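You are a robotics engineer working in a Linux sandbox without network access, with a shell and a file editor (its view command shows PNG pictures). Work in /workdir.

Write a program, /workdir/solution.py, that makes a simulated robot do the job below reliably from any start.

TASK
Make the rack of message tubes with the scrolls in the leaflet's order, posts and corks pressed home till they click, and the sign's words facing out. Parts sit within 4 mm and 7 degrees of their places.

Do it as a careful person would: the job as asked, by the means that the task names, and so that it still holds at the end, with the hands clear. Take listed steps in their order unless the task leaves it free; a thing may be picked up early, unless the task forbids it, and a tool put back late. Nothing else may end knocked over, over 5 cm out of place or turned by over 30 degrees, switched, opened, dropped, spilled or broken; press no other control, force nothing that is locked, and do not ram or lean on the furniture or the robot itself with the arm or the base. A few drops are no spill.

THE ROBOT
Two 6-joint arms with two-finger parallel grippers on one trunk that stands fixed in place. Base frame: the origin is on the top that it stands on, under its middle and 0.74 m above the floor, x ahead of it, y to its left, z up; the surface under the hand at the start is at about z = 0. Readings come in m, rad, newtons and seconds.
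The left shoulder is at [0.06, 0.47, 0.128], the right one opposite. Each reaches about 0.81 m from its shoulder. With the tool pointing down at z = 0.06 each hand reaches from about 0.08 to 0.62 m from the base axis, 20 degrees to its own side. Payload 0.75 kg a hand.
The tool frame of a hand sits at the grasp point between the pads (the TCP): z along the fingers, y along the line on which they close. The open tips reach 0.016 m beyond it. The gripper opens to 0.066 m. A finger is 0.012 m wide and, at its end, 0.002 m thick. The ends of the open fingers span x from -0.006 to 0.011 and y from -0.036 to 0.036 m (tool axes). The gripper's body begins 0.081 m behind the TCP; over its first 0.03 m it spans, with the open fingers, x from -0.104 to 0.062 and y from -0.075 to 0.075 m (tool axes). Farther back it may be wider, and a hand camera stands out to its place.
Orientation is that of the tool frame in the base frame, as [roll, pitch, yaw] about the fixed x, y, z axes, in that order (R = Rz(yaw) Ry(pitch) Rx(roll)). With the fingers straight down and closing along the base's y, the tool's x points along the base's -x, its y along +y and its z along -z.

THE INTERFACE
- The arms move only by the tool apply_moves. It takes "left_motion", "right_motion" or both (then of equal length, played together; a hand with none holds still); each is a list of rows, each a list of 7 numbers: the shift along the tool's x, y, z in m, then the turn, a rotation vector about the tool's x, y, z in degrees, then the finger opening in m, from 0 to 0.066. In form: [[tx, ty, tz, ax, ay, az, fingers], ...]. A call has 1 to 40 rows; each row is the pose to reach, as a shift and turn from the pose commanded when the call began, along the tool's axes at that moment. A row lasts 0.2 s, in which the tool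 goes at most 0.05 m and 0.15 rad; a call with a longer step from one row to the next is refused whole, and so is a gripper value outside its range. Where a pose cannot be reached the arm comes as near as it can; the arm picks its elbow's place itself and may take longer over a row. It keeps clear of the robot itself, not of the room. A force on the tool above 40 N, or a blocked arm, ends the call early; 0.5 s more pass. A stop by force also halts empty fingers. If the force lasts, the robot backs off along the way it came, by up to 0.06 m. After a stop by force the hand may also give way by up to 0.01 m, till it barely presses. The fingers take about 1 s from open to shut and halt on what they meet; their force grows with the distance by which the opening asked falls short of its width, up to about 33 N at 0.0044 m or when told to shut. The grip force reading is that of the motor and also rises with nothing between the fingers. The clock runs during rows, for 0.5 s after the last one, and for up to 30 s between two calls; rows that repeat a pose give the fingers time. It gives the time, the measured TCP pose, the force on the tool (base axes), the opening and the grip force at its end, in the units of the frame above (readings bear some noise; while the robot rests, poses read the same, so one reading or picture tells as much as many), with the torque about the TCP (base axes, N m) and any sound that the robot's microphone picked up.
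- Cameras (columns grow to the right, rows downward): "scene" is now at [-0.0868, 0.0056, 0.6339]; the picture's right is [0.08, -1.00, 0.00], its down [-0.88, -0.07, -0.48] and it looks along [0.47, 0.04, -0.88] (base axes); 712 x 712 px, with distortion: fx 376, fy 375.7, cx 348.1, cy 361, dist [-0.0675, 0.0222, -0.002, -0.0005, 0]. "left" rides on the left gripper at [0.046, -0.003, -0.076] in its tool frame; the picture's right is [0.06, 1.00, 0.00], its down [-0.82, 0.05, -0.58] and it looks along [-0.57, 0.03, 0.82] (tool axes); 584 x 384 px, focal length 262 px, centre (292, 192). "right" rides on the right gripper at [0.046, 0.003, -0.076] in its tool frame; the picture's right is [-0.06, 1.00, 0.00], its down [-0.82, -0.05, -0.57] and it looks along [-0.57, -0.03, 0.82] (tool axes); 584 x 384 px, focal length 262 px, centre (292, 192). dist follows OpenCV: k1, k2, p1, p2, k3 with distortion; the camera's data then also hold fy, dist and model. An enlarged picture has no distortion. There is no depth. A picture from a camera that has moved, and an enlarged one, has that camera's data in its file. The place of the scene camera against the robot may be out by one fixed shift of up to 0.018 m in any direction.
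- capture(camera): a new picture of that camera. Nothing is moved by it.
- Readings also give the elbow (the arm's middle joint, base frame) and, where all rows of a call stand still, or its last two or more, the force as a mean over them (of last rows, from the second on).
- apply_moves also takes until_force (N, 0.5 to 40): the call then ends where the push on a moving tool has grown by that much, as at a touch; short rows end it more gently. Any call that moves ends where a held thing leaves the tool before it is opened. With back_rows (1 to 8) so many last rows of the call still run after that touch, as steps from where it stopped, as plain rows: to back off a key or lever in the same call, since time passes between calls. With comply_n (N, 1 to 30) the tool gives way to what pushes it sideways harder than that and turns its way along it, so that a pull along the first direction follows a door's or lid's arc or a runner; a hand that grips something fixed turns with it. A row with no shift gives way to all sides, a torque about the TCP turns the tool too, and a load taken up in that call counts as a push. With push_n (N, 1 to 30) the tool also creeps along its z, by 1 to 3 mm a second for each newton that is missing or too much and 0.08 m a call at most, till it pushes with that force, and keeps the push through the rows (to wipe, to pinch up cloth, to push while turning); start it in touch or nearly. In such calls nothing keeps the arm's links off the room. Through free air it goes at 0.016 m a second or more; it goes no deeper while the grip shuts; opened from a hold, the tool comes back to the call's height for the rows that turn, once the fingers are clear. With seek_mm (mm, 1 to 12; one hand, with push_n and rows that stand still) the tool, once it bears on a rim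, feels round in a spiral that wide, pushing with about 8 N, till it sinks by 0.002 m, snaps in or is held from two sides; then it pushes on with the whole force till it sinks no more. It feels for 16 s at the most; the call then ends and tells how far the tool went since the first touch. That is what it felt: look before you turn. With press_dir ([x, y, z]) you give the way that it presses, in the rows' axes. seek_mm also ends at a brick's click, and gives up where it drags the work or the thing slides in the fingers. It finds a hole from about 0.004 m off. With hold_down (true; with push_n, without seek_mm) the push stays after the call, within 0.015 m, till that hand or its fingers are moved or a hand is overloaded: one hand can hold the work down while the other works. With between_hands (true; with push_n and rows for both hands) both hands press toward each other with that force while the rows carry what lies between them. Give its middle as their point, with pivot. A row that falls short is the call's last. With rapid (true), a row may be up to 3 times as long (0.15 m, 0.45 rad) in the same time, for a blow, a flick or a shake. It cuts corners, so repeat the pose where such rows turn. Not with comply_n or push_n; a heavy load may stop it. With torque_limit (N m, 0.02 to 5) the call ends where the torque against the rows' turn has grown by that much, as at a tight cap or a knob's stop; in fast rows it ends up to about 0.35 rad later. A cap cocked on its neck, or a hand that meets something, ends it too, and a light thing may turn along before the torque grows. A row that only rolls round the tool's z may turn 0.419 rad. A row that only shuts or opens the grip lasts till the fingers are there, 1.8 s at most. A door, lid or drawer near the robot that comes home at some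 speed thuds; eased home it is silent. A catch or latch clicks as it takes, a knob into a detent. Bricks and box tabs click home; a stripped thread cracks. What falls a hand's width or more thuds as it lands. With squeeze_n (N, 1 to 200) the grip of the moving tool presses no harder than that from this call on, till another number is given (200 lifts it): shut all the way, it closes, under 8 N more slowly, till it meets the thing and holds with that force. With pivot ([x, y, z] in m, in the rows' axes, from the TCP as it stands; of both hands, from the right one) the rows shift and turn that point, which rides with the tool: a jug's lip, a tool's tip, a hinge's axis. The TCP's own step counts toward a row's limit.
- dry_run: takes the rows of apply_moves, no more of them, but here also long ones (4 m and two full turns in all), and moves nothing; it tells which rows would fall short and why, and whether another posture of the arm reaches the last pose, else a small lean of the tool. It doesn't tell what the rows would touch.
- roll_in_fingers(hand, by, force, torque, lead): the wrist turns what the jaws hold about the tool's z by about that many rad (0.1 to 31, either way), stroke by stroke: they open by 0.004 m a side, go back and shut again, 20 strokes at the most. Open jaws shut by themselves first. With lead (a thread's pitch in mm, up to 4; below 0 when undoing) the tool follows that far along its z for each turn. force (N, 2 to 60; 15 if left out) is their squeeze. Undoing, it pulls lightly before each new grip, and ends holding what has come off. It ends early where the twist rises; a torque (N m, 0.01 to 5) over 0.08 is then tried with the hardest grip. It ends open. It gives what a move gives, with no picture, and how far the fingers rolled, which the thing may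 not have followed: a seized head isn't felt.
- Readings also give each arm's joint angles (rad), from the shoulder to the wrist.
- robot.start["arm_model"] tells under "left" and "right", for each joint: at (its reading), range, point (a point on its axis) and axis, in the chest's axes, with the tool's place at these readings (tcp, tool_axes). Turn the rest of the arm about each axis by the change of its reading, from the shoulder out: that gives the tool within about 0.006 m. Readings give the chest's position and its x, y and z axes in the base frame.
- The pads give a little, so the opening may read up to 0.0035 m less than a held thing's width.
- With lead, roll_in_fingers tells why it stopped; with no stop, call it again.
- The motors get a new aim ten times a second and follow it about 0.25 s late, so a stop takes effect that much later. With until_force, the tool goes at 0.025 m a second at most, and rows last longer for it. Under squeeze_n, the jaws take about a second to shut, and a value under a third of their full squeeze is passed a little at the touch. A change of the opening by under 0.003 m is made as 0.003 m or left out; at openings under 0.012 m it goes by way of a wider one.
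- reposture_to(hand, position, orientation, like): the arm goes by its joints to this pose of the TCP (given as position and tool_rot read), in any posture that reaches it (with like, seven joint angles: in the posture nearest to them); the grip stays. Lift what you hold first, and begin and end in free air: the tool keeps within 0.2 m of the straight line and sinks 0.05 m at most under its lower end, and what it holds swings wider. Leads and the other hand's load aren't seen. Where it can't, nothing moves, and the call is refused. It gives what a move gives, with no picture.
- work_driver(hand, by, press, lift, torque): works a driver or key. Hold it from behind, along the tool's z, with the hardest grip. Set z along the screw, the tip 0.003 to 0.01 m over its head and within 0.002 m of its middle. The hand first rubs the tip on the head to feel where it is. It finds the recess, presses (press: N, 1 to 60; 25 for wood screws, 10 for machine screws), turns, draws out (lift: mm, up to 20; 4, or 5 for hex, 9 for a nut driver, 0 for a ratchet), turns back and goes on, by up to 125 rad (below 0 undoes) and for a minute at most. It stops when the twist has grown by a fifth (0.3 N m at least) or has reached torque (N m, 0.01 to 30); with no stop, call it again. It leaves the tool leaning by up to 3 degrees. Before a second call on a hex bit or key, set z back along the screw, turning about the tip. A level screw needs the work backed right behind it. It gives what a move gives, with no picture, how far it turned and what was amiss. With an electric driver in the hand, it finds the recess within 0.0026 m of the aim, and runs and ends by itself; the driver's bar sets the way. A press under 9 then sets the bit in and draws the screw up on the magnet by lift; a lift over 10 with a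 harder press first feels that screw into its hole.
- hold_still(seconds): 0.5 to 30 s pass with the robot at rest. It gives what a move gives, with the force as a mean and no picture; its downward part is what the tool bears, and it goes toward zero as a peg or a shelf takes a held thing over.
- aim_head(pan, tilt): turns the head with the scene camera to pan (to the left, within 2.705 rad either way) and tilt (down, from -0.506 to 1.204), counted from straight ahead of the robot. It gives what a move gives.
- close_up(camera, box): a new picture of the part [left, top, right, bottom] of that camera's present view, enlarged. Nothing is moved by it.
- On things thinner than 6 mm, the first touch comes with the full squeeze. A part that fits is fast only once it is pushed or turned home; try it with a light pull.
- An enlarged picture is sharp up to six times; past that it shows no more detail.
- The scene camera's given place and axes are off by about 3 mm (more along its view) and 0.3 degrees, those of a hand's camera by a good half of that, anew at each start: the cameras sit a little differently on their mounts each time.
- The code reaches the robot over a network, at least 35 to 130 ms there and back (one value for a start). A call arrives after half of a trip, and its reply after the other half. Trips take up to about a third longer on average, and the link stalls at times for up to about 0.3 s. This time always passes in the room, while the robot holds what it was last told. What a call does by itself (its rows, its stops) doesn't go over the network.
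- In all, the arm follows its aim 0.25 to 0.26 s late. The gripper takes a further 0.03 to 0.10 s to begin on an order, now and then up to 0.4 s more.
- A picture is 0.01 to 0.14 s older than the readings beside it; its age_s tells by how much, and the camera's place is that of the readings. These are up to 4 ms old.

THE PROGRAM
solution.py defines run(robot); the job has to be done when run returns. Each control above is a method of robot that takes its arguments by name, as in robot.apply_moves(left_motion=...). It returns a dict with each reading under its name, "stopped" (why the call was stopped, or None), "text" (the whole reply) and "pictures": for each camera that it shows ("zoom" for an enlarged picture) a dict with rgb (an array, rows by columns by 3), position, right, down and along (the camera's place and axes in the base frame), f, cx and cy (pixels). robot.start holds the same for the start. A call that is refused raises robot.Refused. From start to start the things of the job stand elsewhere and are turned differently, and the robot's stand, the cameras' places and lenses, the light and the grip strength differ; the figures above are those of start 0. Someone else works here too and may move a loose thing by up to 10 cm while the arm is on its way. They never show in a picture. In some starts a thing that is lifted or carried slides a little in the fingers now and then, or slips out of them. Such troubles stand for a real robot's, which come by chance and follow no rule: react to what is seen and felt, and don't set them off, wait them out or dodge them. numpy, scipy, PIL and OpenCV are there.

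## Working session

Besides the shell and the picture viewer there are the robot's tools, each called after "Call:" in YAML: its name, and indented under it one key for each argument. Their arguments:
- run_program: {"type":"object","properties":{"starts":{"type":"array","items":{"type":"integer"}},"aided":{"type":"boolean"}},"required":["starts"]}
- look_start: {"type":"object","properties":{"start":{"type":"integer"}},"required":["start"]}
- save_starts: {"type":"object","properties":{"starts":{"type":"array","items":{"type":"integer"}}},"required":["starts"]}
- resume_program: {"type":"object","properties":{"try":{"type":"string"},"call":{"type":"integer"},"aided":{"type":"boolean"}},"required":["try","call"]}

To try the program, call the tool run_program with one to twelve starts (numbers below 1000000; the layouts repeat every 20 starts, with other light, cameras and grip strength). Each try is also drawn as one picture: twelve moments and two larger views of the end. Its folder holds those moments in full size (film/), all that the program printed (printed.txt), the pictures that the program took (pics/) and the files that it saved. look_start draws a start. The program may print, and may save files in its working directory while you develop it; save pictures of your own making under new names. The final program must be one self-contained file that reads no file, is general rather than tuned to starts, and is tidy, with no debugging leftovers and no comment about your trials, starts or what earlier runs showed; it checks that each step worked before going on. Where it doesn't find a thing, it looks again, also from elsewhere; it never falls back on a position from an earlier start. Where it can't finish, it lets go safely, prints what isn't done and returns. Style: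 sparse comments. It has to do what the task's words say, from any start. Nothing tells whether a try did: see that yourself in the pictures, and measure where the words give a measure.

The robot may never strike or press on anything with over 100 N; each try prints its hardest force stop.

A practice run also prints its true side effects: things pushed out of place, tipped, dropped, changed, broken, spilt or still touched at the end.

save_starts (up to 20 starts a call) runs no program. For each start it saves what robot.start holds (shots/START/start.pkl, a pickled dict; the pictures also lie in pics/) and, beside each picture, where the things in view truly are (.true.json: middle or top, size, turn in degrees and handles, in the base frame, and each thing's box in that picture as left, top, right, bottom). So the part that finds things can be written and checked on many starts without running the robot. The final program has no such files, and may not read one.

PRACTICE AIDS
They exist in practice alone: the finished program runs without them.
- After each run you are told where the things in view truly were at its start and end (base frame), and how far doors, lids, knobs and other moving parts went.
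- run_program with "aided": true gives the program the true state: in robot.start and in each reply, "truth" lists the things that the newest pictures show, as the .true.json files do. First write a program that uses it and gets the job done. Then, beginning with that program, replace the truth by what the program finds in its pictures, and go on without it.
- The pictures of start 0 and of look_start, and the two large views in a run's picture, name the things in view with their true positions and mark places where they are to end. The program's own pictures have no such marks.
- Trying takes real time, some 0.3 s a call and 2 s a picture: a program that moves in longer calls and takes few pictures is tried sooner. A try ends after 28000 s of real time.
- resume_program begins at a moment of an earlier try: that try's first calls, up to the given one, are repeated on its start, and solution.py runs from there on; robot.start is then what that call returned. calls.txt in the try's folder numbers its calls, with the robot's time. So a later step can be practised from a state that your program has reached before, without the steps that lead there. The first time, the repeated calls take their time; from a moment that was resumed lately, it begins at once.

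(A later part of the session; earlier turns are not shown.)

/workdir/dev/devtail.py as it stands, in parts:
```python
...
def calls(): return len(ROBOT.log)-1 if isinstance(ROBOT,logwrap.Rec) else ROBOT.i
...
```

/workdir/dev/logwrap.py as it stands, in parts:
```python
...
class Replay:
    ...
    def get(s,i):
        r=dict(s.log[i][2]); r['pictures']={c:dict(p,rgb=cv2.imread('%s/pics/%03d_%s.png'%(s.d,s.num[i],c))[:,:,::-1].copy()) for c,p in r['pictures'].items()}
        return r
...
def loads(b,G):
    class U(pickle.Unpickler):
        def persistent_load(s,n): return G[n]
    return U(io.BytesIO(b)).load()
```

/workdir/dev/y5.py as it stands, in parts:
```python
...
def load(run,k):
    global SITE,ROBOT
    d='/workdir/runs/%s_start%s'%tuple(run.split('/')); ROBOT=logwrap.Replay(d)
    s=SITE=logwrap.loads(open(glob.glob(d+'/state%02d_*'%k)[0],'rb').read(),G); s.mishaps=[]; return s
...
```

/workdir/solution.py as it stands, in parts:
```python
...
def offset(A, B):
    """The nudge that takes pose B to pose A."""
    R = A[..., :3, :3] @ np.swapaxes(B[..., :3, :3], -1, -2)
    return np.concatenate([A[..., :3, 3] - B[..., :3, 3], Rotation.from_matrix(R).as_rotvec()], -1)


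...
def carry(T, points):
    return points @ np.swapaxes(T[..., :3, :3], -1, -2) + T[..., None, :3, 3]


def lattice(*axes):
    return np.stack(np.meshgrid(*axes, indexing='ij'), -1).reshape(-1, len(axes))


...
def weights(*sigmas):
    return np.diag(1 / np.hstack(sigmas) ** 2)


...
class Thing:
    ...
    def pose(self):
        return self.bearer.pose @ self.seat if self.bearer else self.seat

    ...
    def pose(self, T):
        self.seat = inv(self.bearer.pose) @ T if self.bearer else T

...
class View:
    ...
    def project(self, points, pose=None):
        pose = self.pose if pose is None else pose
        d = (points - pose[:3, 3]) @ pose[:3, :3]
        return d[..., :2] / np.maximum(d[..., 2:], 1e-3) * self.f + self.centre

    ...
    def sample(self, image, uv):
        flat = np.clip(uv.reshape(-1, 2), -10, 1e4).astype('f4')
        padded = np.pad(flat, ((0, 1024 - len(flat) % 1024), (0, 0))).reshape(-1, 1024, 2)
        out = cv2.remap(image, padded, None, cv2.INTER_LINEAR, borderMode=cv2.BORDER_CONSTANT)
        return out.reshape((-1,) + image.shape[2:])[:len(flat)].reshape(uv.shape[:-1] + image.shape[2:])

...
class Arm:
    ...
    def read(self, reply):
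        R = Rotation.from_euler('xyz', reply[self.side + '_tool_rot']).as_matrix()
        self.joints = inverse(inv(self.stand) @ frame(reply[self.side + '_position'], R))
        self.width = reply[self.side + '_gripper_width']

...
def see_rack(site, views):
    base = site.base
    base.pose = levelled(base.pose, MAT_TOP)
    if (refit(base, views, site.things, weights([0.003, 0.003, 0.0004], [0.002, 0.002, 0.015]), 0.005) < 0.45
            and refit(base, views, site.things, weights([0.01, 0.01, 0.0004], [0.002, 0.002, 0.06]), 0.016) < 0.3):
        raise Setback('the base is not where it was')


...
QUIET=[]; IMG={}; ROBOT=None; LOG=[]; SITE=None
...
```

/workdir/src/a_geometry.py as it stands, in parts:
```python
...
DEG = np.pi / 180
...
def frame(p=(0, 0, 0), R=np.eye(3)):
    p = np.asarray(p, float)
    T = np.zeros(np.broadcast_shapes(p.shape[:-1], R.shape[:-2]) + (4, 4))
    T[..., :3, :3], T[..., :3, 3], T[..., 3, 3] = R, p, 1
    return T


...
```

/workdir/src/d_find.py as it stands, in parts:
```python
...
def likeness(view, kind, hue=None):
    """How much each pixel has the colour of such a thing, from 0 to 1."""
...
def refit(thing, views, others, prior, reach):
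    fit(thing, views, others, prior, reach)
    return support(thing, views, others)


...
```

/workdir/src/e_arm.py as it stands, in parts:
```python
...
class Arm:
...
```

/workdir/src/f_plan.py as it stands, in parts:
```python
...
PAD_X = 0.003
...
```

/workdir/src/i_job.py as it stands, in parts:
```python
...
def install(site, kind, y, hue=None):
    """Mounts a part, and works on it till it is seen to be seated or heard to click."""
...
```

View /workdir/v/a.png

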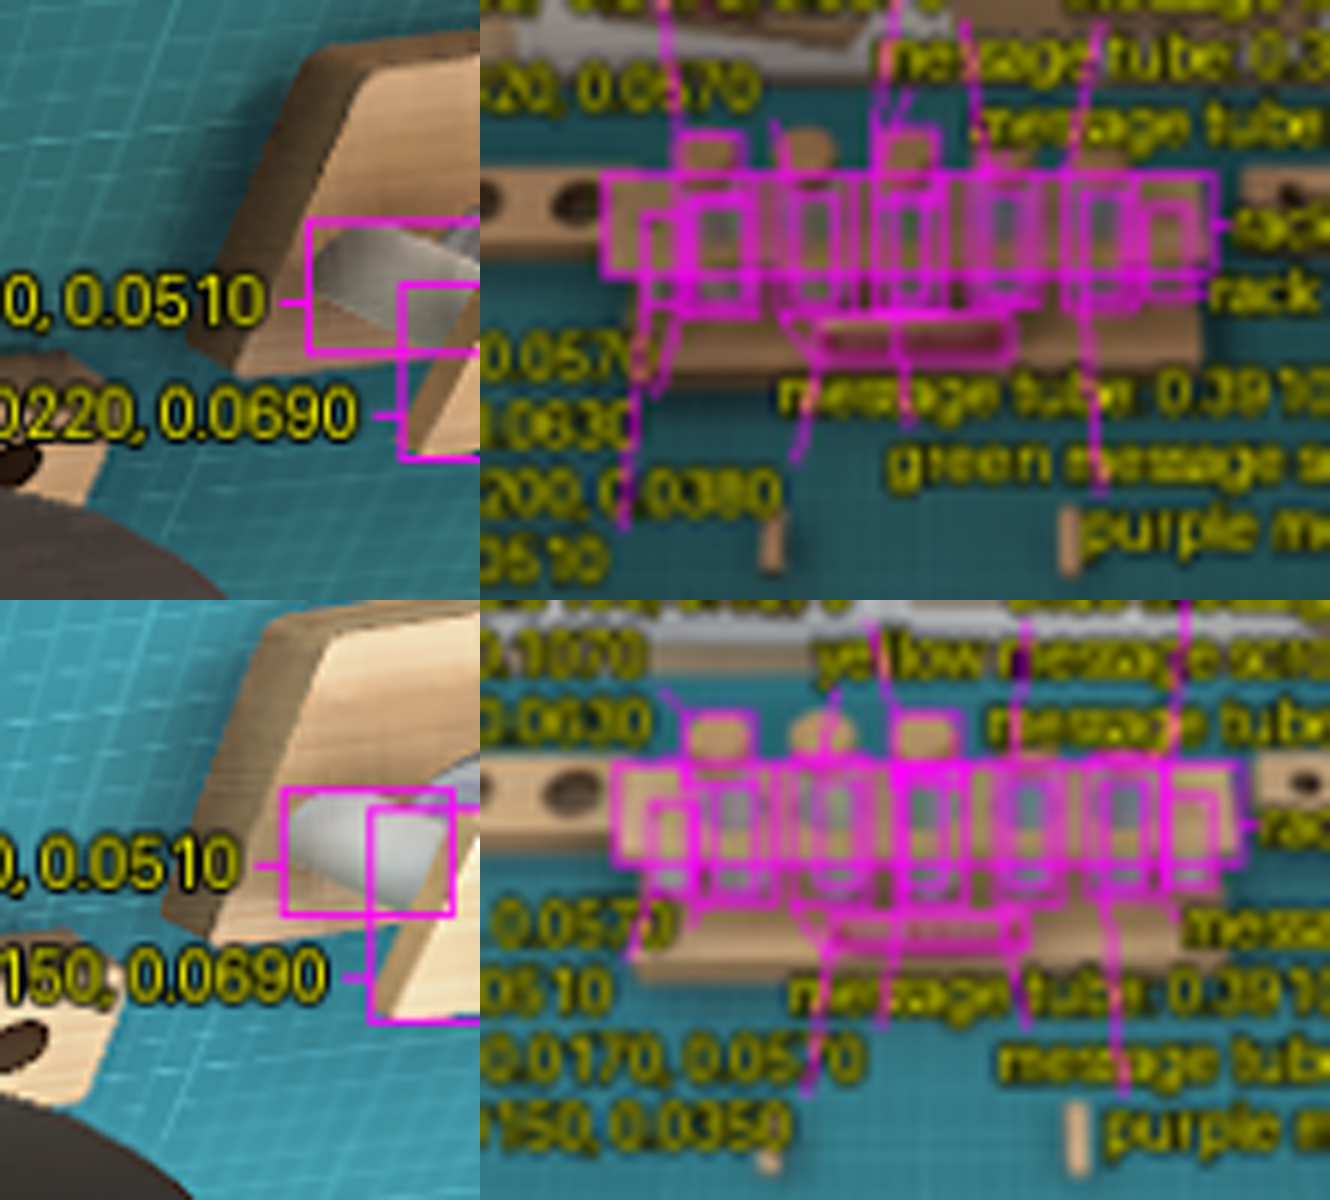

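```bash
cd /workdir; for s in 40 41 43; do echo == $s; awk '/STEP.*plate/{f=1} /STEP.*tube/{f=0} f' runs/024_start$s/notes.txt | tail -n +5 | cut -c1-110; done
```

```text
== 40
[154]   grip 0 42.8
[159]   fit plate r4 [-0.6 -1.5 -0.7 -2.9 -0.2  1.4] 0.663 
[159]   fit plate r12 [ 0.  -0.  -0.  -0.  -0.1  0. ] 0.661 
[159]   fit base r5 [-0.8  2.  -0.1  0.3 -0.4 -5.1] 0.8 
[159] ENTER plate left tilt 12
[160]   peck [-0.7  0.6 -2.2  1.6  5.5 -2.9] push -6.1
[161]   peck [ 0.3 -0.2  1.  -2.6  0.6 -1.7] push -1.4
[162]   peck [-0.  -0.1  0.3 -3.6 -1.2 -4.1] push -1.0
[164]   sink 2 [-1.   0.6 -0.7  4.6 10.5 -2.9] push -1.1 snap
[164] ENTERED 1
[164] LETGO plate [-1.   0.6  0.3]
[166]   grip 56 56
[169]   fit base r5 [-0.1  0.5  0.  -0.2  0.1 -0.6] 0.749 unlocated
[169]   fit plate r8 [ -0.1   0.5   0.2   0.1 -11.9  -1.8] 0.626 unlocated
[169] INSPECT plate 1 0.245
== 41
[149]   grip 0 42.8
[154]   fit plate r4 [-0.1 -1.4 -2.  -3.6 -3.8 -4.2] 0.681 
[154]   fit plate r12 [ 0.  -0.  -0.  -0.2 -1.8 -0.2] 0.683 
[154]   fit base r5 [-0.8  2.4  0.2 -0.1 -0.3 -1.2] 0.841 
[154] ENTER plate left tilt 12
[155]   peck [ 0.5  0.2 -3.6  1.7  3.6 -0.9] push -8.9
[156]   peck [ 0.6 -0.5  2.1 -5.1  0.4 -3.8] push -5.7
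[157]   peck [ 0.6 -0.   1.  -4.2  0.4 -0.5] push -0.3
[160]   sink 3 [-0.1  0.7  0.2  2.6  4.7  0.4] push 1.1 snap
[160] ENTERED 1
[160] LETGO plate [-0.1  0.7  1.2]
[162]   grip 56 56
[165]   fit base r5 [ 0.1  0.7 -0.2  0.2 -0.6  1.6] 0.741 
[165]   fit plate r8 [ 0.3  0.6 -0.5 -4.8 -9.9 -0.6] 0.717 
[165] INSPECT plate 1 -0.455
== 43
[152]   grip 0 42.8
[157]   fit plate r4 [-0.6  0.3 -0.6 -0.9 -3.   4.1] 0.763 
[157]   fit plate r12 [-0.   0.  -0.   0.  -1.2  0.1] 0.763 
[157]   fit base r5 [-0.  -0.   0.3  0.1  0.1  0.7] 0.847 
[157] ENTER plate left tilt 12
[158]   peck [ 1.1 -0.2 -0.8  4.  -4.  -0.1] push -2.2
[159]   peck [ 1.   0.2 -2.   1.9 -2.  -5.5] push -8.1
[160]   peck [ 0.7  0.5  0.5 -0.8  0.1 -2.6] push -3.8
[163]   sink 3 [-1.1  1.1 -0.8  6.6  8.6 -0. ] push -0.5 snap
[163] ENTERED 1
[163] LETGO plate [-1.1  1.1  0.2]
[165]   grip 56 55.8
[168]   fit base r5 [-0.1  0.3  0.3 -0.8  0.5 -0.5] 0.795 
[168]   fit plate r8 [-0.3  0.7  0.2  0.1 -9.  -2.1] 0.807 
[168] INSPECT plate 1 0.185
```

```bash
cd /workdir; for s in 40 41 45; do echo == $s; awk '/STEP 1 /{f=1} /STEP.*plate/{f=0} f' runs/024_start$s/notes.txt | grep -E "ENTER|bear|LETGO|fit base|sink.*push|peck" | awk '/ENTER post/{f=1} /fit base/{print;next} f{print} /LETGO/{f=0}' | cut -c1-110; done
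```

```text
== 40
[72]   fit base r5 [ 0.1  0.1  0.4 -0.1 -1.5  0.2] 0.837 
[72] ENTER post left tilt 0
[73]   peck [ 0.8  0.5 -0.6  4.4  3.7  7.3] push -3.3
[74]   peck [ 0.4  1.2 -1.2 -1.7 -2.5  4.8] push 1.6
[75]   peck [-0.1  0.5 -0.7 -0.7  0.1  5.1] push 0.5
[76]   sink 1 [-0.4 -0.2 -0.3  1.5  3.1  0.1] push -0.6 
[76] ENTERED 1
[77]    bear 4 [-1.   0.2 -8.8  4.9  5.3  0.9] F [-2.1, 1.5, 6.3] 
[78]    bear 9 [ -0.9   0.3 -10.1   4.3   4.1  -1.3] F [-0.3, -1.1, 13.1] snap
[78] LETGO post [-0.9  0.3 -3.1]
[94]   fit base r5 [-0.   0.5  0.3 -1.1 -0.5  2.1] 0.264 
[94]   fit base r16 [-0.1  0.2  0.2 -0.4 -0.3 -0.7] 0.273 
[132]   fit base r5 [ 0.2  0.  -0.3  2.6 -1.8 -0.1] 0.906 
[137]   fit base r5 [-0.1  0.   0.2  0.4  0.2  0.4] 0.703 
[137] ENTER post left tilt 52
[138]   peck [ 0.7  0.9 -0.5  0.9 -6.3 -1.1] push 0.6
[139]   peck [ 1.3  0.9 -0.4 -1.5 -5.8  0.6] push 0.5
[140]   peck [ 0.5  0.6  0.6  0.3 -5.  -1.2] push 1.0
[141]   sink 1 [-0.4  0.1 -0.2  1.7 -2.9 -0.7] push 0.6 
[141] ENTERED 1
[142]    bear 4 [-0.7  0.5 -8.2  4.5 -1.8 -2. ] F [-1.2, 2.7, 5.3] 
[143]    bear 9 [ -1.    1.4  -8.6  14.9  -9.3 -12.7] F [-2.7, 1.4, 9.9] 
[144]    bear 14 [ -1.9   2.4  -9.9  23.6 -11.9 -25.6] F [2.8, -4.0, 15.4] snap
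[144] LETGO post [-1.9  2.4 -2.9]
== 41
[88]   fit base r5 [-0.2  0.1  0.3  0.4 -0.8  0.7] 0.887 
[88] ENTER post left tilt 1
[89]   peck [-0.3 -0.1  0.2 -3.4 -3.5 -0.9] push 2.5
[90]   peck [ 0.2  0.2 -0.4  1.4 -1.9 -1.6] push 0.0
[91]   peck [ 0.3  0.1  0.9 -4.7 -0.9 -2.2] push 2.0
[92]   sink 1 [-0.   0.3 -0.7 -1.   4.2  0.8] push 1.1 
[92] ENTERED 1
[93]    bear 4 [ 0.   0.5 -9.1  1.5  5.5 -0.1] F [2.9, -4.7, 8.0] 
[94]    bear 9 [ 0.5  0.1 -9.8  0.6  2.7 -2.2] F [3.6, -4.8, 15.1] 
[95]    bear 14 [  0.2   0.5 -11.1   0.6   2.7  -2.2] F [7.2, -7.4, 19.2] snap
[95] LETGO post [ 0.2  0.5 -4.1]
[111]   fit base r5 [ 0.   0.7  0.2 -0.3 -0.6  0. ] 0.711 
[111] ENTER post left tilt 42
[112]   peck [ 0.3 -0.7 -0.1 -3.7  0.6 -4.3] push -0.5
[113]   peck [-0.6  0.3 -1.1 -1.  -0.3 -0.3] push 0.3
[114]   peck [ 0.6 -0.9  3.5 -5.  -2.9 -4.4] push 1.4
[115]   sink 1 [  1.2  -1.5   6.3 -10.9  -6.8  -0.7] push 3.9 
[116]   peck [ 0.8 -0.6  3.8 -7.6 -2.8 -2. ] push 2.3
[118]   sink 2 [-0.6  1.7 -2.4  3.2  4.5 -2. ] push 0.5 
[118] ENTERED 1
[119]    bear 4 [-0.7  1.7 -8.5  4.   1.4  0.6] F [-1.6, 2.6, 9.0] 
[120]    bear 9 [-1.1  2.6 -8.7  9.9  5.3 -1.2] F [-4.8, 6.1, 10.2] 
[121]    bear 14 [-2.4  3.7 -9.8 17.4 10.3 -1.1] F [3.0, -4.1, 15.7] snap
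[121] LETGO post [-2.4  3.7 -2.8]
== 45
[71]   fit base r5 [-0.1  0.1  0.3  0.  -1.1  0.4] 0.866 
[71] ENTER post left tilt 0
[72]   peck [ 0.3  0.2  0.1  1.9 -2.1 -1.4] push -0.1
[73]   peck [ 0.4  1.   0.6  0.7 -3.6  4.6] push 2.1
[74]   peck [-0.1  1.  -0.2 -2.   2.7  1.1] push 1.1
[75]   sink 1 [ 0.4  1.1 -0.8  3.6  2.9  6.7] push -0.4 
[75] ENTERED 1
[76]    bear 4 [ 0.4  1.3 -9.   4.3  2.5  3. ] F [3.1, -4.3, 7.0] 
[77]    bear 9 [ 0.5  1.3 -9.2  4.3  2.5  3. ] F [-0.7, 2.3, 13.5] 
[78]    bear 14 [  0.3   1.2 -10.3   4.3   2.5   3. ] F [5.8, -5.3, 20.6] snap
[78] LETGO post [ 0.3  1.2 -3.3]
[116]   fit base r5 [ 0.1  0.5  0.2  0.5 -1.   0.2] 0.842 
[116] ENTER post right tilt 0
[117]   peck [ 0.1 -0.6 -0.  -3.7 -3.   0.4] push 0.4
[118]   peck [ 0.5 -0.8  0.6 -1.4 -5.   1.6] push 1.8
[119]   peck [ 0.4 -0.1  3.1  1.6 -7.6  2.1] push 3.9
[119]   sink 0 [ 0.2  0.5  6.1  1.6 -7.6  1.3] push 3.9 
[120]   peck [ 1.  -0.7  0.  -3.9 -1.6 -3.5] push -1.1
[121]   sink 1 [-0.2  0.  -0.3 -5.4 -0.3 -4.6] push -0.2 
[121] ENTERED 1
[122]    bear 4 [-0.8 -0.2 -8.4 -3.5  3.4 -1. ] F [1.2, 1.7, 6.0] 
[123]    bear 9 [-0.6 -0.2 -9.3 -2.7  2.7  1. ] F [3.3, 5.6, 14.0] 
[124]    bear 14 [ -0.4  -0.2 -10.3  -2.7   2.7   1. ] F [6.3, 7.9, 19.3] snap
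[124] LETGO post [-0.4 -0.2 -3.3]
```

```bash
cd /workdir; cat dev/logwrap.py dev/y5.py dev/ed.py; sed -n 1,220p src/g_site.py
```

```text
import pickle,glob,cv2,numpy as np
class Rec:
    def __init__(s,robot):
        s.r=robot; s.start=robot.start; s.Refused=robot.Refused; s.log=[('start',{},s.strip(robot.start))]; s.truth=robot.start.get('truth')
    def strip(s,r):
        return {a:(b if a!='pictures' else {c:{x:y for x,y in p.items() if x!='rgb'} for c,p in b.items()}) for a,b in r.items() if a!='truth' or r['pictures']}
    def __getattr__(s,n):
        def f(**k):
            r=getattr(s.r,n)(**k); s.log.append((n,k,s.strip(r))); s.truth=r.get('truth'); return r
        return f
    def save(s): pickle.dump(s.log,open('log.pkl','wb'))
class Done(Exception): pass
class Replay:
    class Refused(Exception): pass
    def __init__(s,d,stop=None):
        s.d=d; s.log=pickle.load(open(d+'/log.pkl','rb')); s.i=0; s.stop=stop; s.num=dict(zip([i for i,l in enumerate(s.log) if l[2]['pictures']],sorted({int(f.split('/')[-1].split('_')[0]) for f in glob.glob(d+'/pics/*.png')}))); s.start=s.get(0); s.truth=s.start.get('truth')
    def get(s,i):
        r=dict(s.log[i][2]); r['pictures']={c:dict(p,rgb=cv2.imread('%s/pics/%03d_%s.png'%(s.d,s.num[i],c))[:,:,::-1].copy()) for c,p in r['pictures'].items()}
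        return r
    def __getattr__(s,n):
        def f(**k):
            s.i+=1
            if s.i>=len(s.log) or s.i==s.stop or s.log[s.i][0]!=n: raise Done((s.i,n))
            r=s.get(s.i); s.truth=r.get('truth',s.truth); return r
        return f
    def save(s): pass
def draw(v,P,col=(255,0,0),img=None,k=1):
    img=cv2.resize(v.rgb,None,fx=k,fy=k,interpolation=cv2.INTER_CUBIC) if img is None else img
    for u in (v.project(P[:,:3])+.5)*k-.5:
        if abs(u).max()<5000: cv2.circle(img,tuple((u*8).astype(int)),6,col,-1,cv2.LINE_AA,3)
    return img
def show(ims,cols,name='/workdir/v/a.png'):
    h=max(i.shape[0] for i in ims);w=max(i.shape[1] for i in ims)
    W=np.zeros((h*((len(ims)+cols-1)//cols),w*cols,3),'u1')
    for k,i in enumerate(ims): W[k//cols*h:k//cols*h+i.shape[0],k%cols*w:k%cols*w+i.shape[1]]=i
    cv2.imwrite(name,W[:,:,::-1])
import io
def dumps(obj,G):
    class P(pickle.Pickler):
        def persistent_id(s,o):
            if isinstance(o,type) and G.get(o.__name__) is o and o.__name__ in ('Site','Thing','Arm','View','Space','Link'): return o.__name__
        def reducer_override(s,o):
            if type(o).__name__ in ('Site','Thing','Arm','View','Space','Link'): return _new,(type(o),),o.__dict__
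            return NotImplemented
    f=io.BytesIO(); P(f).dump(obj); return f.getvalue()
def _new(c): return c.__new__(c)
def loads(b,G):
    class U(pickle.Unpickler):
        def persistent_load(s,n): return G[n]
    return U(io.BytesIO(b)).load()
import sys; sys.path.insert(0,'/workdir/dev')
exec(open('/workdir/solution.py').read())
import glob
def load(run,k):
    global SITE,ROBOT
    d='/workdir/runs/%s_start%s'%tuple(run.split('/')); ROBOT=logwrap.Replay(d)
    s=SITE=logwrap.loads(open(glob.glob(d+'/state%02d_*'%k)[0],'rb').read(),G); s.mishaps=[]; return s
if __name__=='__main__':
    s=load('022/14',19); t=s.loose('cork')[0]; print(t.middle*1e3,t.pose[2,2])
    print(s.space(t).rate(s.arms,t,t.pose,holds_for('cork'))[0])
    plan(s,[t],approach(s,'cork',-.08),5)
    s=load('022/17',10); plan(s,s.loose('scroll',s.hues[0]),approach(s,'scroll',.08),1)
    s=load('022/17',9); plan(s,s.loose('tube'),approach(s,'tube',.08),2)
    s=load('022/15',9); plan(s,s.loose('tube'),approach(s,'tube',.08),2)
    print('\n'.join(LOG))
import os; os.chdir('/workdir')
def sub(p,a,b):
    p=p if '/' in p else [os.path.join('src',f) for f in os.listdir('src') if f.startswith(p+'_')][0]
    s=open(p).read(); assert s.count(a)==1,(p,a,s.count(a))
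    open(p,'w').write(s.replace(a,b))
def swap(p,name,new):
    """replace a whole top-level def or method"""
    import re
    p=p if '/' in p else [os.path.join('src',f) for f in os.listdir('src') if f.startswith(p+'_')][0]
    s=open(p).read(); m=list(re.finditer(r'^( *)def %s\('%name,s,re.M)); assert len(m)==1,(name,len(m)); m=m[0]
    e=re.compile(r'\n\n+(?= {0,%d}[^ \n])|\n*\Z'%len(m.group(1))).search(s,m.start())
    open(p,'w').write(s[:m.start()]+new.strip('\n')+s[e.start():] if new else s[:m.start()]+s[e.end():])
# ---------------------------------------------------------------- the workplace

WORK_AREA = (np.array([-0.27, -0.52]), np.array([0.28, 0.54]))
# The robot's trunk and its arms' feet, in its own frame: x, y, radius, top.
ROBOT_BODY = [(0.03, 0, 0.03, 0.7), (0.03, 0, 0.055, 0.03)]
ROBOT_BODY += [(0.06, y, r, top) for y in (0.47, -0.47) for r, top in ((0.125, 0.03), (0.08, 0.2))]
# Footprints of the wall at the table's right end, and of what is kept beyond its left end.
NEIGHBOURS = [(0, side * (TABLE_END + 0.2), 0, 0.7, 0.2, 0, top) for side, top in ((-1, 1.0), (1, 0.07))]
FLAT_THINGS = ('base', 'plate', 'tube block', 'scroll block', 'sign')
PARTS = {'post': 2, 'plate': 1, 'tube': 5, 'scroll': 5, 'cork': 5, 'sign': 1}
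TUBE_SEAT = BASE_HEIGHT - POCKET_DEPTH
SEAT_HEIGHT = {'post': BASE_HEIGHT, 'plate': BASE_HEIGHT + POST_BODY, 'tube': TUBE_SEAT, 'scroll': TUBE_SEAT + 0.004,
               'cork': TUBE_SEAT + 0.076, 'sign': BASE_HEIGHT - SLOT_DEPTH}
# Where on the leaflet its fifth picture shows the scrolls' upper ends.
PRINTED_SCROLLS = np.linspace([0, 0.183, 0.150], [0, 0.128, 0.143], 5)
HEAD_POSES = ((0.0, 0.9), (0.08, 0.8), (-0.08, 1.0))
# Places of the left hand over the mat (x, y, azimuth, tilt) from which its camera surveys it.
TOUR = np.array([(-0.10, 0.22, 0, 0), (0.06, 0.25, 0, 0.1), (-0.03, 0.08, -1.5, 0.45), (0.0, 0.28, 1.4, 0),
                 (-0.02, 0.2, 2.0, -0.2)])


class Site:
    """What is known of the table, and the looking that keeps it so."""

    def __init__(self, robot):
        self.robot, self.things, self.stands = Link(robot), [], []
        self.surveys, self.attempt, self.mishaps = 0, 0, []
        self.arms = [Arm(self.robot, side) for side in ('left', 'right')]
        self.origin = np.eye(4)

    def all(self, kind):
        return [t for t in self.things if t.kind == kind]

    def one(self, kind):
        if not self.all(kind):
            raise Setback('the %s is not to be seen' % kind)
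        return self.all(kind)[0]

    def loose(self, kind, hue=None):
        """The parts at hand; doubtful ones count only after another search has found no better."""
        things = [t for t in self.all(kind) if t.bearer is not self.base and hue in (None, t.hue)]
        return [t for t in things if not t.doubtful] or things * (self.attempt > 0)

    def mounted(self, kind, y):
        return next((t for t in self.all(kind) if t.bearer is self.base and abs(t.seat[1, 3] - y) < 0.015), None)

    def place(self, kind, y=0.0):
        """Where such a part ends."""
        return self.base.pose @ frame([SLOT_X if kind == 'sign' else ROW_X, y, SEAT_HEIGHT[kind]])

    def forget(self, thing):
        """Leaves it to the next survey to find the thing."""
        thing.rest_on(None, thing.pose)
        if thing.kind in ROUND:
            self.things.remove(thing)

    def space(self, *without, ahead=False):
        """The room as it is without some things, or as it will be with the rack built."""
        body = [(*(self.origin @ [x, y, 0, 1])[:2], 0, 0, 0, r, top) for x, y, r, top in ROBOT_BODY]
        things = [t for t in self.things if t not in without] + self.stands
        if ahead:
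            things += [Thing('plate', self.place('plate'))] + [Thing('cork', self.place('cork', y)) for y in POCKETS]
        return Space(things, body + NEIGHBOURS, self.mishaps)

    def travel(self, arm, joints):
        for other in self.arms:
            if other is not arm:
                self.park(other)
        arm.sweep(self.space(arm.held).route(arm, joints))

    def park(self, arm):
        if not arm.parked:
            arm.sweep(self.space(arm.held).route(arm, arm.rest))
            arm.aim = arm.rest

    def zoom(self, points, eye):
        """An enlarged picture of the scene camera that takes in the points."""
        d = carry(inv(eye), points)
        uv = d[:, :2] / d[:, 2:]
        middle, half = (uv.min(0) + uv.max(0)) / 2, np.ptp(uv, axis=0).max() / 2
        k1, k2 = self.raw.get('dist', [0, 0])[:2]
        r2 = middle @ middle
        centre = middle * (1 + k1 * r2 + k2 * r2 ** 2) * self.raw['f'] + [self.raw['cx'], self.raw['cy']]
        size = self.raw['rgb'].shape[0]
        half = np.clip(half * self.raw['f'], size / 12, size / 2 - 1)
        centre = np.clip(centre, half, size - half)
        box = np.r_[centre - half, centre + half].round().astype(int).tolist()
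        return self.robot('close_up', camera='scene', box=box)['pictures']['zoom']

    def watch(self, *things):
        """Views of the things by the camera of the hand that is out, and last a close one by the scene camera."""
        views = [arm.look(self.things) for arm in self.arms if not arm.parked]
        points = np.vstack([carry(t.pose, t.corners()) for t in things])
        view = View(self.zoom(points.mean(0) + 1.12 * (points - points.mean(0)), self.eye), self.eye)
        for arm in self.arms:
            arm.mask(view, body=True)
        return views + [view]

    def panorama(self):
        (x0, y0), (x1, y1) = WORK_AREA
        strips = [lattice([x0, x1], [y], [0, 0.04]) for y in np.linspace(y0, y1, 7)[1::2]]
        pictures = [self.zoom(np.vstack([s, s + [0, 0.06, 0], s - [0, 0.06, 0]]), self.eye) for s in strips]
        self.scene = View(stitch(pictures, np.median([p['f'] for p in pictures])), self.eye)
        return self.scene

    def tour(self, arm):
        """Views by a hand's camera, from other places at each survey."""
        views = []
        shift = np.sin(self.surveys * np.array([2.4, 1.3, 4.1, 0.9])) * [0.04, 0.06, 0.5, 0.1]
        for x, y, azimuth, tilt in TOUR + shift:
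            joints = arm.joints_for(frame([x, y * arm.sign, 0.21], pointing(azimuth * arm.sign, tilt)))
            if arm.reaches(joints):
                self.travel(arm, joints)
                arm.play([arm.aim])
                views.append(arm.look(self.things, wide=True))
        return [view for view in views if view.located]

    def orient(self):
        """Finds the mat and the larger things, and reads the leaflet; turns the head where one of them fails."""
        for arm in self.arms:
            arm.reset()
        for pan, tilt in HEAD_POSES:
            self.robot('aim_head', pan=pan, tilt=tilt)
            self.raw = self.robot('capture', camera='scene')['pictures']['scene']
            try:
                self.find_mat()
                for kind in FLAT_THINGS:
                    self.things += find([self.scene], kind, 1, (-MAT_HALF, MAT_HALF), self.things)
                self.base = self.one('base')
                self.stands = [Thing(kind + ' stand', levelled(self.one(kind).pose @ frame([0, y, 0]), MAT_TOP))
                               for kind, y in (('plate', -0.06), ('plate', 0.06), ('sign', 0))]
                return self.find_scrolls()
            except Setback as why:
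                print('looking again:', why)
        raise Trouble("the things on the table can't be made out")

    def find_mat(self):
        stated = stated_pose(self.raw)
        view = View(self.zoom(lattice([0.12, 0.72], [-0.45, 0.45], [0, 0.1]), stated), stated)
        xs, ys = np.arange(0, 0.8, 0.003), np.arange(-0.7, 0.7, 0.003)
        cells = lattice(xs, ys, [MAT_TOP])
        teal = view.sample(view.teal * (view.green > 0.12), view.project(cells)).reshape(len(xs), len(ys)) > 0.5
        teal = cv2.morphologyEx(teal.astype('u1'), cv2.MORPH_OPEN, np.ones((3, 3)))
        count, labels, stats, _ = cv2.connectedComponentsWithStats(teal)
        if count < 2:
            raise Setback('the mat is not to be seen')
        centre, _, angle = cv2.minAreaRect(cells[labels.ravel() == 1 + stats[1:, 4].argmax(), :2].astype('f4'))
        view.pose = inv(frame([*centre, 0], turn(2, ((angle + 45) % 90 - 45) * DEG))) @ stated
        view.locate(inv(weights([0.02] * 3, [0.02] * 3)), [], (16, 8, 4, 2))
        self.eye = view.pose
        if self.panorama().locate(inv(weights([0.01] * 3, [0.01] * 3)), [], (10, 4)) is None:
            raise Setback("the mat's grid can't be made out")
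        self.eye = view.pose = self.scene.pose
        origin = self.eye @ inv(stated)
        yaw = turn(2, np.arctan2(origin[1, 0], origin[0, 0]))
        self.origin = frame((self.eye[:3, 3] - yaw @ stated[:3, 3]) * [1, 1, 0], yaw)
        for arm in self.arms:
            arm.origin = self.origin
        self.things = find_leaflet(view)

    def find_scrolls(self):
        block = self.one('scroll block')
        for scroll in in_block('scroll', None, [block]):
            upper = carry(scroll.pose, lattice([0], [-0.002, 0, 0.002], np.linspace(0.042, 0.058, 8)))
            scroll.hue = tuple(np.median(self.scene.sample(tones(self.scene), self.scene.project(upper)), 0))
            scroll.rest_on(block, scroll.pose)
            self.things.append(scroll)
        self.hues = self.in_order(np.array([t.hue for t in self.all('scroll')]))

    def in_order(self, hues):
        """Sorts the scrolls' colours as the leaflet prints them, from left to right."""
        sheet = self.one('leaflet').pose
        view = View(self.zoom(carry(sheet, PRINTED_SCROLLS), self.eye), self.eye)
        shifts = lattice([0], *[np.arange(-0.005, 0.0051, 0.001)] * 2)
        spots = shifts[:, None, None] + PRINTED_SCROLLS[:, None] + lattice([0], [-0.001, 0, 0.001], [-0.002, 0, 0.002])
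        printed = view.sample(np.dstack([view.warmth, view.green]), view.project(carry(sheet, spots))).mean(2)
        printed -= printed.mean(1, keepdims=True)
        printed, real = printed[(printed ** 2).sum((1, 2)).argmax()], hues - hues.mean(0)
        unlike = norm(printed[:, None] / printed.std() - real / real.std(), axis=2)
        order = linear_sum_assignment(unlike)[1]
        if (unlike.argmin(1) != order).sum() > 1:
            raise Setback("the scrolls' order can't be read")
        return [tuple(hues[k]) for k in order]

    def survey(self):
        """Checks the things that aren't yet in the rack, and finds anew those that are not where they were."""
        views = [self.panorama() if self.surveys else self.scene] + [v for arm in self.arms for v in self.tour(arm)]
        self.surveys += 1
        for thing in [t for t in self.things if not t.bearer and t.kind != 'leaflet']:
            if not thing.doubtful and any(
                    refit(thing, witnesses(thing, views), self.things, rest_prior(thing), reach) > enough(thing, 0.45)
                    for reach in ((0.005,) if thing.kind in ROUND else (0.005, 0.02))):
                continue
            self.forget(thing)
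            if thing.kind not in ROUND and not thing.riders:
                others = [t for t in self.things if thing not in (t, t.bearer)]
                for found in find(views, thing.kind, 1, WORK_AREA, others):
                    thing.pose = found.pose
        for kind in ('tube', 'post', 'cork'):
            self.search(views, kind, None, PARTS[kind] - len(self.all(kind)))
        for hue in self.hues:
            self.search(views, 'scroll', hue, 1 - sum(t.hue == hue for t in self.things))

    def search(self, views, kind, hue, missing):
        """Looks for missing parts in one view after the other, as one may be hidden from the scene camera."""
        weak = []
        for lead in views:
            order = [lead] + [view for view in views if view is not lead]
            for thing in find(order, kind, missing, WORK_AREA, self.things + self.stands, hue) if missing > 0 else []:
                thing.doubtful = thing.score < enough(thing, TRUSTED_SCORE)
                (weak if thing.doubtful else self.things).append(thing)
                missing -= not thing.doubtful
                thing.surety = 0.1 * thing.standing
                refit_ends(thing, witnesses(thing, order), self.things, rest_prior(thing), 0.004)
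        for thing in sorted(weak, key=lambda t: -t.score):
            if missing > 0 and not any(clash(views[0], thing, other) for other in self.things):
                self.things.append(thing)
                missing -= 1
```

```bash
cd /workdir; export OMP_NUM_THREADS=1 OPENBLAS_NUM_THREADS=1; cp -r src src_bak_024; cp solution.py dev/sol024.py; cat > dev/z1.py <<'E'
import sys; sys.path.insert(0,'/workdir/dev')
exec(open('/workdir/dev/sol024.py').read())
import glob
out={}
for d in sorted(glob.glob('/workdir/runs/024_start*'))+['/workdir/runs/'+x for x in ('021_start12','022_start13','022_start16','023_start34')]:
    f=glob.glob(d+'/state20_*')[0]; ROBOT=logwrap.Replay(d); n=int(f[:-4].split('_')[-1])
    s=SITE=logwrap.loads(open(f,'rb').read(),G); s.mishaps=[]; s.robot.robot=ROBOT; QUIET[:]=[1]
    s.attempt=0
    last=max(i for i,l in enumerate(ROBOT.log) if l[0]=='close_up')
    pic=ROBOT.get(last)['pictures']['zoom']; v=View(pic,s.eye)
    p0=s.base.pose.copy()
    refit(s.base,[v],s.things,weights([0.01, 0.01, 0.0004], [0.002, 0.002, 0.06]),0.008)
    see_rack(s,[v])
    place=s.place('sign'); z=np.arange(-0.01,0.045,0.0005)
    m=v.sample(likeness(v,'sign'),v.project(carry(place,lattice([-0.0025],[-0.036,0.036],z)))).reshape(2,-1)
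    L=m.sum(1)*.0005; c=(m*z).sum(1)/m.sum(1)
    b=[z[r>.5][[0,-1]]*1e3 for r in m]
    print(d[-10:],offset(s.base.pose,p0)[[0,1,5]]*1e3,'len',L*1e3,'mid',c*1e3,b, m.max(1))
E
python3 dev/z1.py; grep -n "def likeness" -A16 src/d_find.py
```

```text
24_start40 [3.2 0.5 8.4] len [18.5 18.4] mid [13.9 14. ] [array([ 5., 23.]), array([ 5., 23.])] [1. 1.]
24_start41 [ 4.7  1.6 16.1] len [22.7 18.3] mid [16.4 14.3] [array([ 5.5, 27.5]), array([ 5.5, 23. ])] [1. 1.]
24_start42 [ 4.3  0.8 15.1] len [18.4 18.4] mid [14.1 14.2] [array([ 5., 23.]), array([ 5., 23.])] [1. 1.]
24_start43 [ 2.7  0.1 10. ] len [18.9 18.6] mid [13.9 14. ] [array([ 5., 23.]), array([ 5., 23.])] [1. 1.]
24_start44 [4.6 2.  9.8] len [20.  19.5] mid [14.7 14.7] [array([ 5. , 24.5]), array([ 5. , 24.5])] [1. 1.]
24_start45 [2.2 0.  8.6] len [25.5 25.3] mid [17.5 17.6] [array([ 5., 30.]), array([ 5., 30.])] [1. 1.]
24_start46 [ 3.9  0.8 14.5] len [20. 20.] mid [15.2 15.2] [array([ 5.5, 25. ]), array([ 5.5, 25. ])] [1. 1.]
24_start47 [ 2.4 -0.1 10.7] len [18.5 18.6] mid [14. 14.] [array([ 5., 23.]), array([ 5., 23.])] [1. 1.]
21_start12 [ 3.7  1.3 11.1] len [25.2 25.2] mid [17.8 17.7] [array([ 5.5, 30. ]), array([ 5.5, 30. ])] [1. 1.]
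22_start13 [ 2.5  0.1 -5.3] len [20.1 20.2] mid [15.2 15.2] [array([ 5.5, 25. ]), array([ 5.5, 25. ])] [1. 1.]
22_start16 [ 2.3  0.4 -0.4] len [25.4 25.3] mid [17.8 17.8] [array([ 5., 30.]), array([ 5.5, 30. ])] [1. 1.]
23_start34 [2.4 0.3 0.1] len [25.7 25.5] mid [17.8 17.8] [array([ 5. , 30.5]), array([ 5.5, 30.5])] [1. 1.]
27:def likeness(view, kind, hue=None):
28-    """How much each pixel has the colour of such a thing, from 0 to 1."""
29-    c, g = np.moveaxis(tones(view), 2, 0)
30-    glare = 0.14 * ramp(view.image[..., 0], 225, 252) + 0.04 * ramp(view.image[..., 1], 235, 252)
31-    if kind == 'tube':
32-        like = ramp(c, -0.58, -0.48) * ramp(c + glare, 0.25, 0.17) * ramp(g, 0.3, 0.22) * ramp(view.grey, 3.9, 4.3)
33-    elif kind == 'post':
34-        like = ramp(c, -0.3, -0.2) * ramp(c + glare, 0.23, 0.16) * ramp(view.grey, 4.2, 4.7)
35-    elif kind == 'cork':
36-        like = ramp(c, 0.33, 0.43) * ramp(g, 0.16, 0.08) * ramp(g, -0.25, -0.15)
37-    elif kind == 'sign':
38-        like = ramp(g, -0.15, -0.3) * ramp(c, -0.1, 0.05)
39-    elif kind == 'scroll':
40-        like = ramp(np.hypot(c - hue[0], g - hue[1]), 0.3, 0.15)
41-    else:
42-        like = ramp(c, 0.0, 0.2) * ramp(g, -0.3, -0.15)
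43-    return (like * view.free).astype('f4')
```

```bash
cd /workdir; python3 - <<'E'
import pickle,glob
for d in sorted(glob.glob('/workdir/runs/024_start*'))+['/workdir/runs/'+x for x in ('021_start12','022_start13','022_start16','023_start34')]:
    L=pickle.load(open(d+'/log.pkl','rb'))
    t=[e[2]['truth'] for e in L if e[2].get('truth')][-1]
    print(d[-10:],[(x['centre'],x['tilt'],x['yaw'],x['foot_top_z']) for x in t if 'sign' in x['name']], {k:[x['tilt'] for x in t if k in x['name']] for k in('plate','tube','scroll','cork','post')})
E
```

```text
24_start40 [([0.354, 0.019, 0.035], 10, -90.0, [0.02, 0.05])] {'plate': [0], 'tube': [0, 0, 0, 0, 0], 'scroll': [0, 0, 0, 0, 0], 'cork': [0, 0], 'post': [0, 0]}
24_start41 [([0.356, 0.02, 0.038], 10, -90.0, [0.02, 0.056])] {'plate': [0], 'tube': [0, 0, 0, 0, 0], 'scroll': [0, 0, 0, 0, 0], 'cork': [0, 0], 'post': [0, 0]}
24_start42 [([0.356, 0.016, 0.035], 10, -89.0, [0.02, 0.05])] {'plate': [0], 'tube': [0, 0, 0, 0, 0], 'scroll': [0, 0, 0, 0, 0], 'cork': [0, 0], 'post': [0, 0]}
24_start43 [([0.355, 0.015, 0.035], 10, -89.0, [0.02, 0.05])] {'plate': [0], 'tube': [0, 0, 0, 0, 0], 'scroll': [0, 0, 0, 0, 0], 'cork': [0, 0], 'post': [0, 0]}
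24_start44 [([0.355, 0.018, 0.035], 8, -89.0, [0.02, 0.05])] {'plate': [0], 'tube': [0, 0, 0, 0, 0], 'scroll': [0, 0, 0, 0, 0], 'cork': [0, 0], 'post': [0, 0]}
24_start45 [([0.356, 0.017, 0.035], 0, -90.0, [0.02, 0.05])] {'plate': [0], 'tube': [1, 1, 0, 0, 0], 'scroll': [0, 0, 1, 1, 0], 'cork': [0, 0], 'post': [0, 0]}
24_start46 [([0.356, 0.016, 0.035], 7, -89.0, [0.02, 0.05])] {'plate': [0], 'tube': [0, 0, 0, 0, 0], 'scroll': [0, 0, 0, 0, 0], 'cork': [0, 0], 'post': [0, 0]}
24_start47 [([0.354, 0.014, 0.035], 10, -90.0, [0.02, 0.05])] {'plate': [0], 'tube': [0, 0, 0, 0, 0], 'scroll': [0, 0, 0, 0, 0], 'cork': [0, 0], 'post': [0, 0]}
21_start12 [([0.357, 0.017, 0.035], 0, -89.0, [0.02, 0.05])] {'plate': [0], 'tube': [0, 0, 0, 0, 0], 'scroll': [0, 0, 0, 0, 0], 'cork': [0, 0], 'post': [0, 0]}
22_start13 [([0.354, -0.034, 0.035], 7, -91.0, [0.02, 0.05])] {'plate': [0], 'tube': [0, 0, 0, 0, 0], 'scroll': [0, 0, 0, 0, 0], 'cork': [0, 0], 'post': [0, 0]}
22_start16 [([0.356, -0.035, 0.035], 0, -90.0, [0.02, 0.05])] {'plate': [0], 'tube': [0, 0, 0, 0, 0], 'scroll': [0, 0, 0, 0, 0], 'cork': [0, 0], 'post': [0, 0]}
23_start34 [([0.357, -0.036, 0.035], 0, -90.0, [0.02, 0.05])] {'plate': [0], 'tube': [0, 0, 0, 0, 0], 'scroll': [0, 0, 0, 0, 0], 'cork': [0, 0], 'post': [0, 0]}
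```

```bash
cd /workdir; export OMP_NUM_THREADS=1 OPENBLAS_NUM_THREADS=1; cat > dev/z2.py <<'E'
import sys; sys.path.insert(0,'/workdir/dev')
exec(open('/workdir/dev/sol024.py').read())
import glob
for d in ['/workdir/runs/024_start%d'%k for k in (40,42,45,46)]:
    f=glob.glob(d+'/state20_*')[0]; ROBOT=logwrap.Replay(d); n=int(f[:-4].split('_')[-1]); ROBOT.i=n
    s=SITE=logwrap.loads(open(f,'rb').read(),G); s.mishaps=[]; s.robot.robot=ROBOT; QUIET[:]=[1]; s.attempt=0
    rec=[]
    def play(self,*a,_o=Arm.play,**k):
        _o(self,*a,**k)
        T=inv(s.place('sign'))@self.pose@frame([PAD_X,0,0.016])
        y=T[:3,1]*np.sign(T[0,1])
        rec.append((calls(),T[:3,3]*1e3,'lean %.1f'%(np.arcsin(y[2])/DEG),'w %.1f'%(self.width*1e3),np.array(ROBOT.log[ROBOT.i][2]['right_ft_force'])))
    old=Arm.play; Arm.play=play
    try: install(s,'sign',0.0)
    except logwrap.Done as e: print(e)
    Arm.play=old
    print(d[-2:])
    for r in rec[-8:]: print('  ',*r)
E
python3 dev/z2.py
```

```text
40
   630 [-2.9  1.4 25.3] lean 10.3 w 4.2 [0.6 1.1 6. ]
   631 [-2.8  1.6 23.8] lean 10.4 w 4.2 [2.4 4.2 7.4]
   632 [-1.1  1.5 23.8] lean 5.8 w 4.2 [-11.9 -18.5  -1.7]
   633 [-1.   1.5 23.6] lean 5.6 w 4.2 [-12.5 -16.9   1.9]
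   634 [-1.1  2.3 22.4] lean 5.4 w 4.2 [-6.6 -8.9  8.1]
   635 [-1.1  2.  23.2] lean 5.4 w 4.2 [ 0.3 -0.1  0.9]
   636 [-0.9  2.8 23.1] lean 5.4 w 12.0 [-3.6 -4.4 -1.4]
   637 [ -1.5   2.5 120.4] lean 5.3 w 12.0 [-0.3 -1.7 -8.9]
42
   657 [-2.9 -0.3 25.9] lean 9.2 w 4.1 [2.1 3.3 6.3]
   658 [-2.9 -0.4 25.5] lean 9.2 w 4.1 [2.5 3.2 6.8]
   659 [-1.1 -0.2 24.2] lean 4.6 w 4.1 [ -9.6 -16.9  -1.3]
   660 [-1.  -0.3 23.5] lean 4.4 w 3.9 [-11.  -19.2   0.2]
   661 [-1.1 -0.4 23. ] lean 4.4 w 3.9 [-5.  -6.3  6.7]
   662 [-0.8  0.1 23.1] lean 4.4 w 3.9 [5.6 8.5 3.3]
   663 [-0.6 -0.  22.9] lean 4.7 w 12.0 [1.1 0.6 0.5]
   664 [ -1.   -0.1 118. ] lean 4.6 w 12.0 [-1.1  0.6 -8.4]
45
   629 [-3.7 -1.1 28.8] lean 9.1 w 4.0 [1.7 2.5 6.7]
   630 [-3.4 -1.2 27.6] lean 9.3 w 4.0 [2.  3.7 7.5]
   631 [-1.3 -1.  28.7] lean 4.7 w 4.0 [-10.8 -17.5  -2.1]
   632 [-1.5 -1.4 26.7] lean 4.5 w 4.0 [-5.7 -5.8  3.7]
   633 [-1.5 -1.  26.1] lean 4.4 w 4.0 [-2.5 -4.6  4.2]
   634 [-1.2 -0.7 25.9] lean 4.5 w 4.0 [ 7.9 10.6  7.9]
   635 [-1.5 -0.4 25.9] lean 4.6 w 11.9 [4.3 6.3 2.2]
   636 [ -1.8  -0.5 119. ] lean 4.6 w 11.9 [ 0.8  0.9 -7.9]
46
   641 [-4.1  1.7 28.3] lean 9.5 w 3.8 [ 0.4 -0.2  6.7]
   642 [-3.1  0.4 27.7] lean 9.3 w 3.8 [2.8 4.5 9.2]
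   643 [-3.5 -0.3 23. ] lean 9.1 w 3.8 [-4.3 -8.7  1.9]
   644 [-2.1  0.3 24.8] lean 4.6 w 3.8 [-12.8 -20.3  -2.4]
   645 [-1.6  0.8 24.9] lean 4.6 w 3.8 [-0.6 -0.4  5.8]
   646 [-1.5  0.9 24.1] lean 4.6 w 3.8 [ 7.8 11.7  2.7]
   647 [-1.8  1.3 24. ] lean 4.7 w 12.9 [4.5 6.4 1.6]
   648 [ -2.4   0.9 117.5] lean 4.5 w 12.9 [-1.1 -3.1 -9.8]
```

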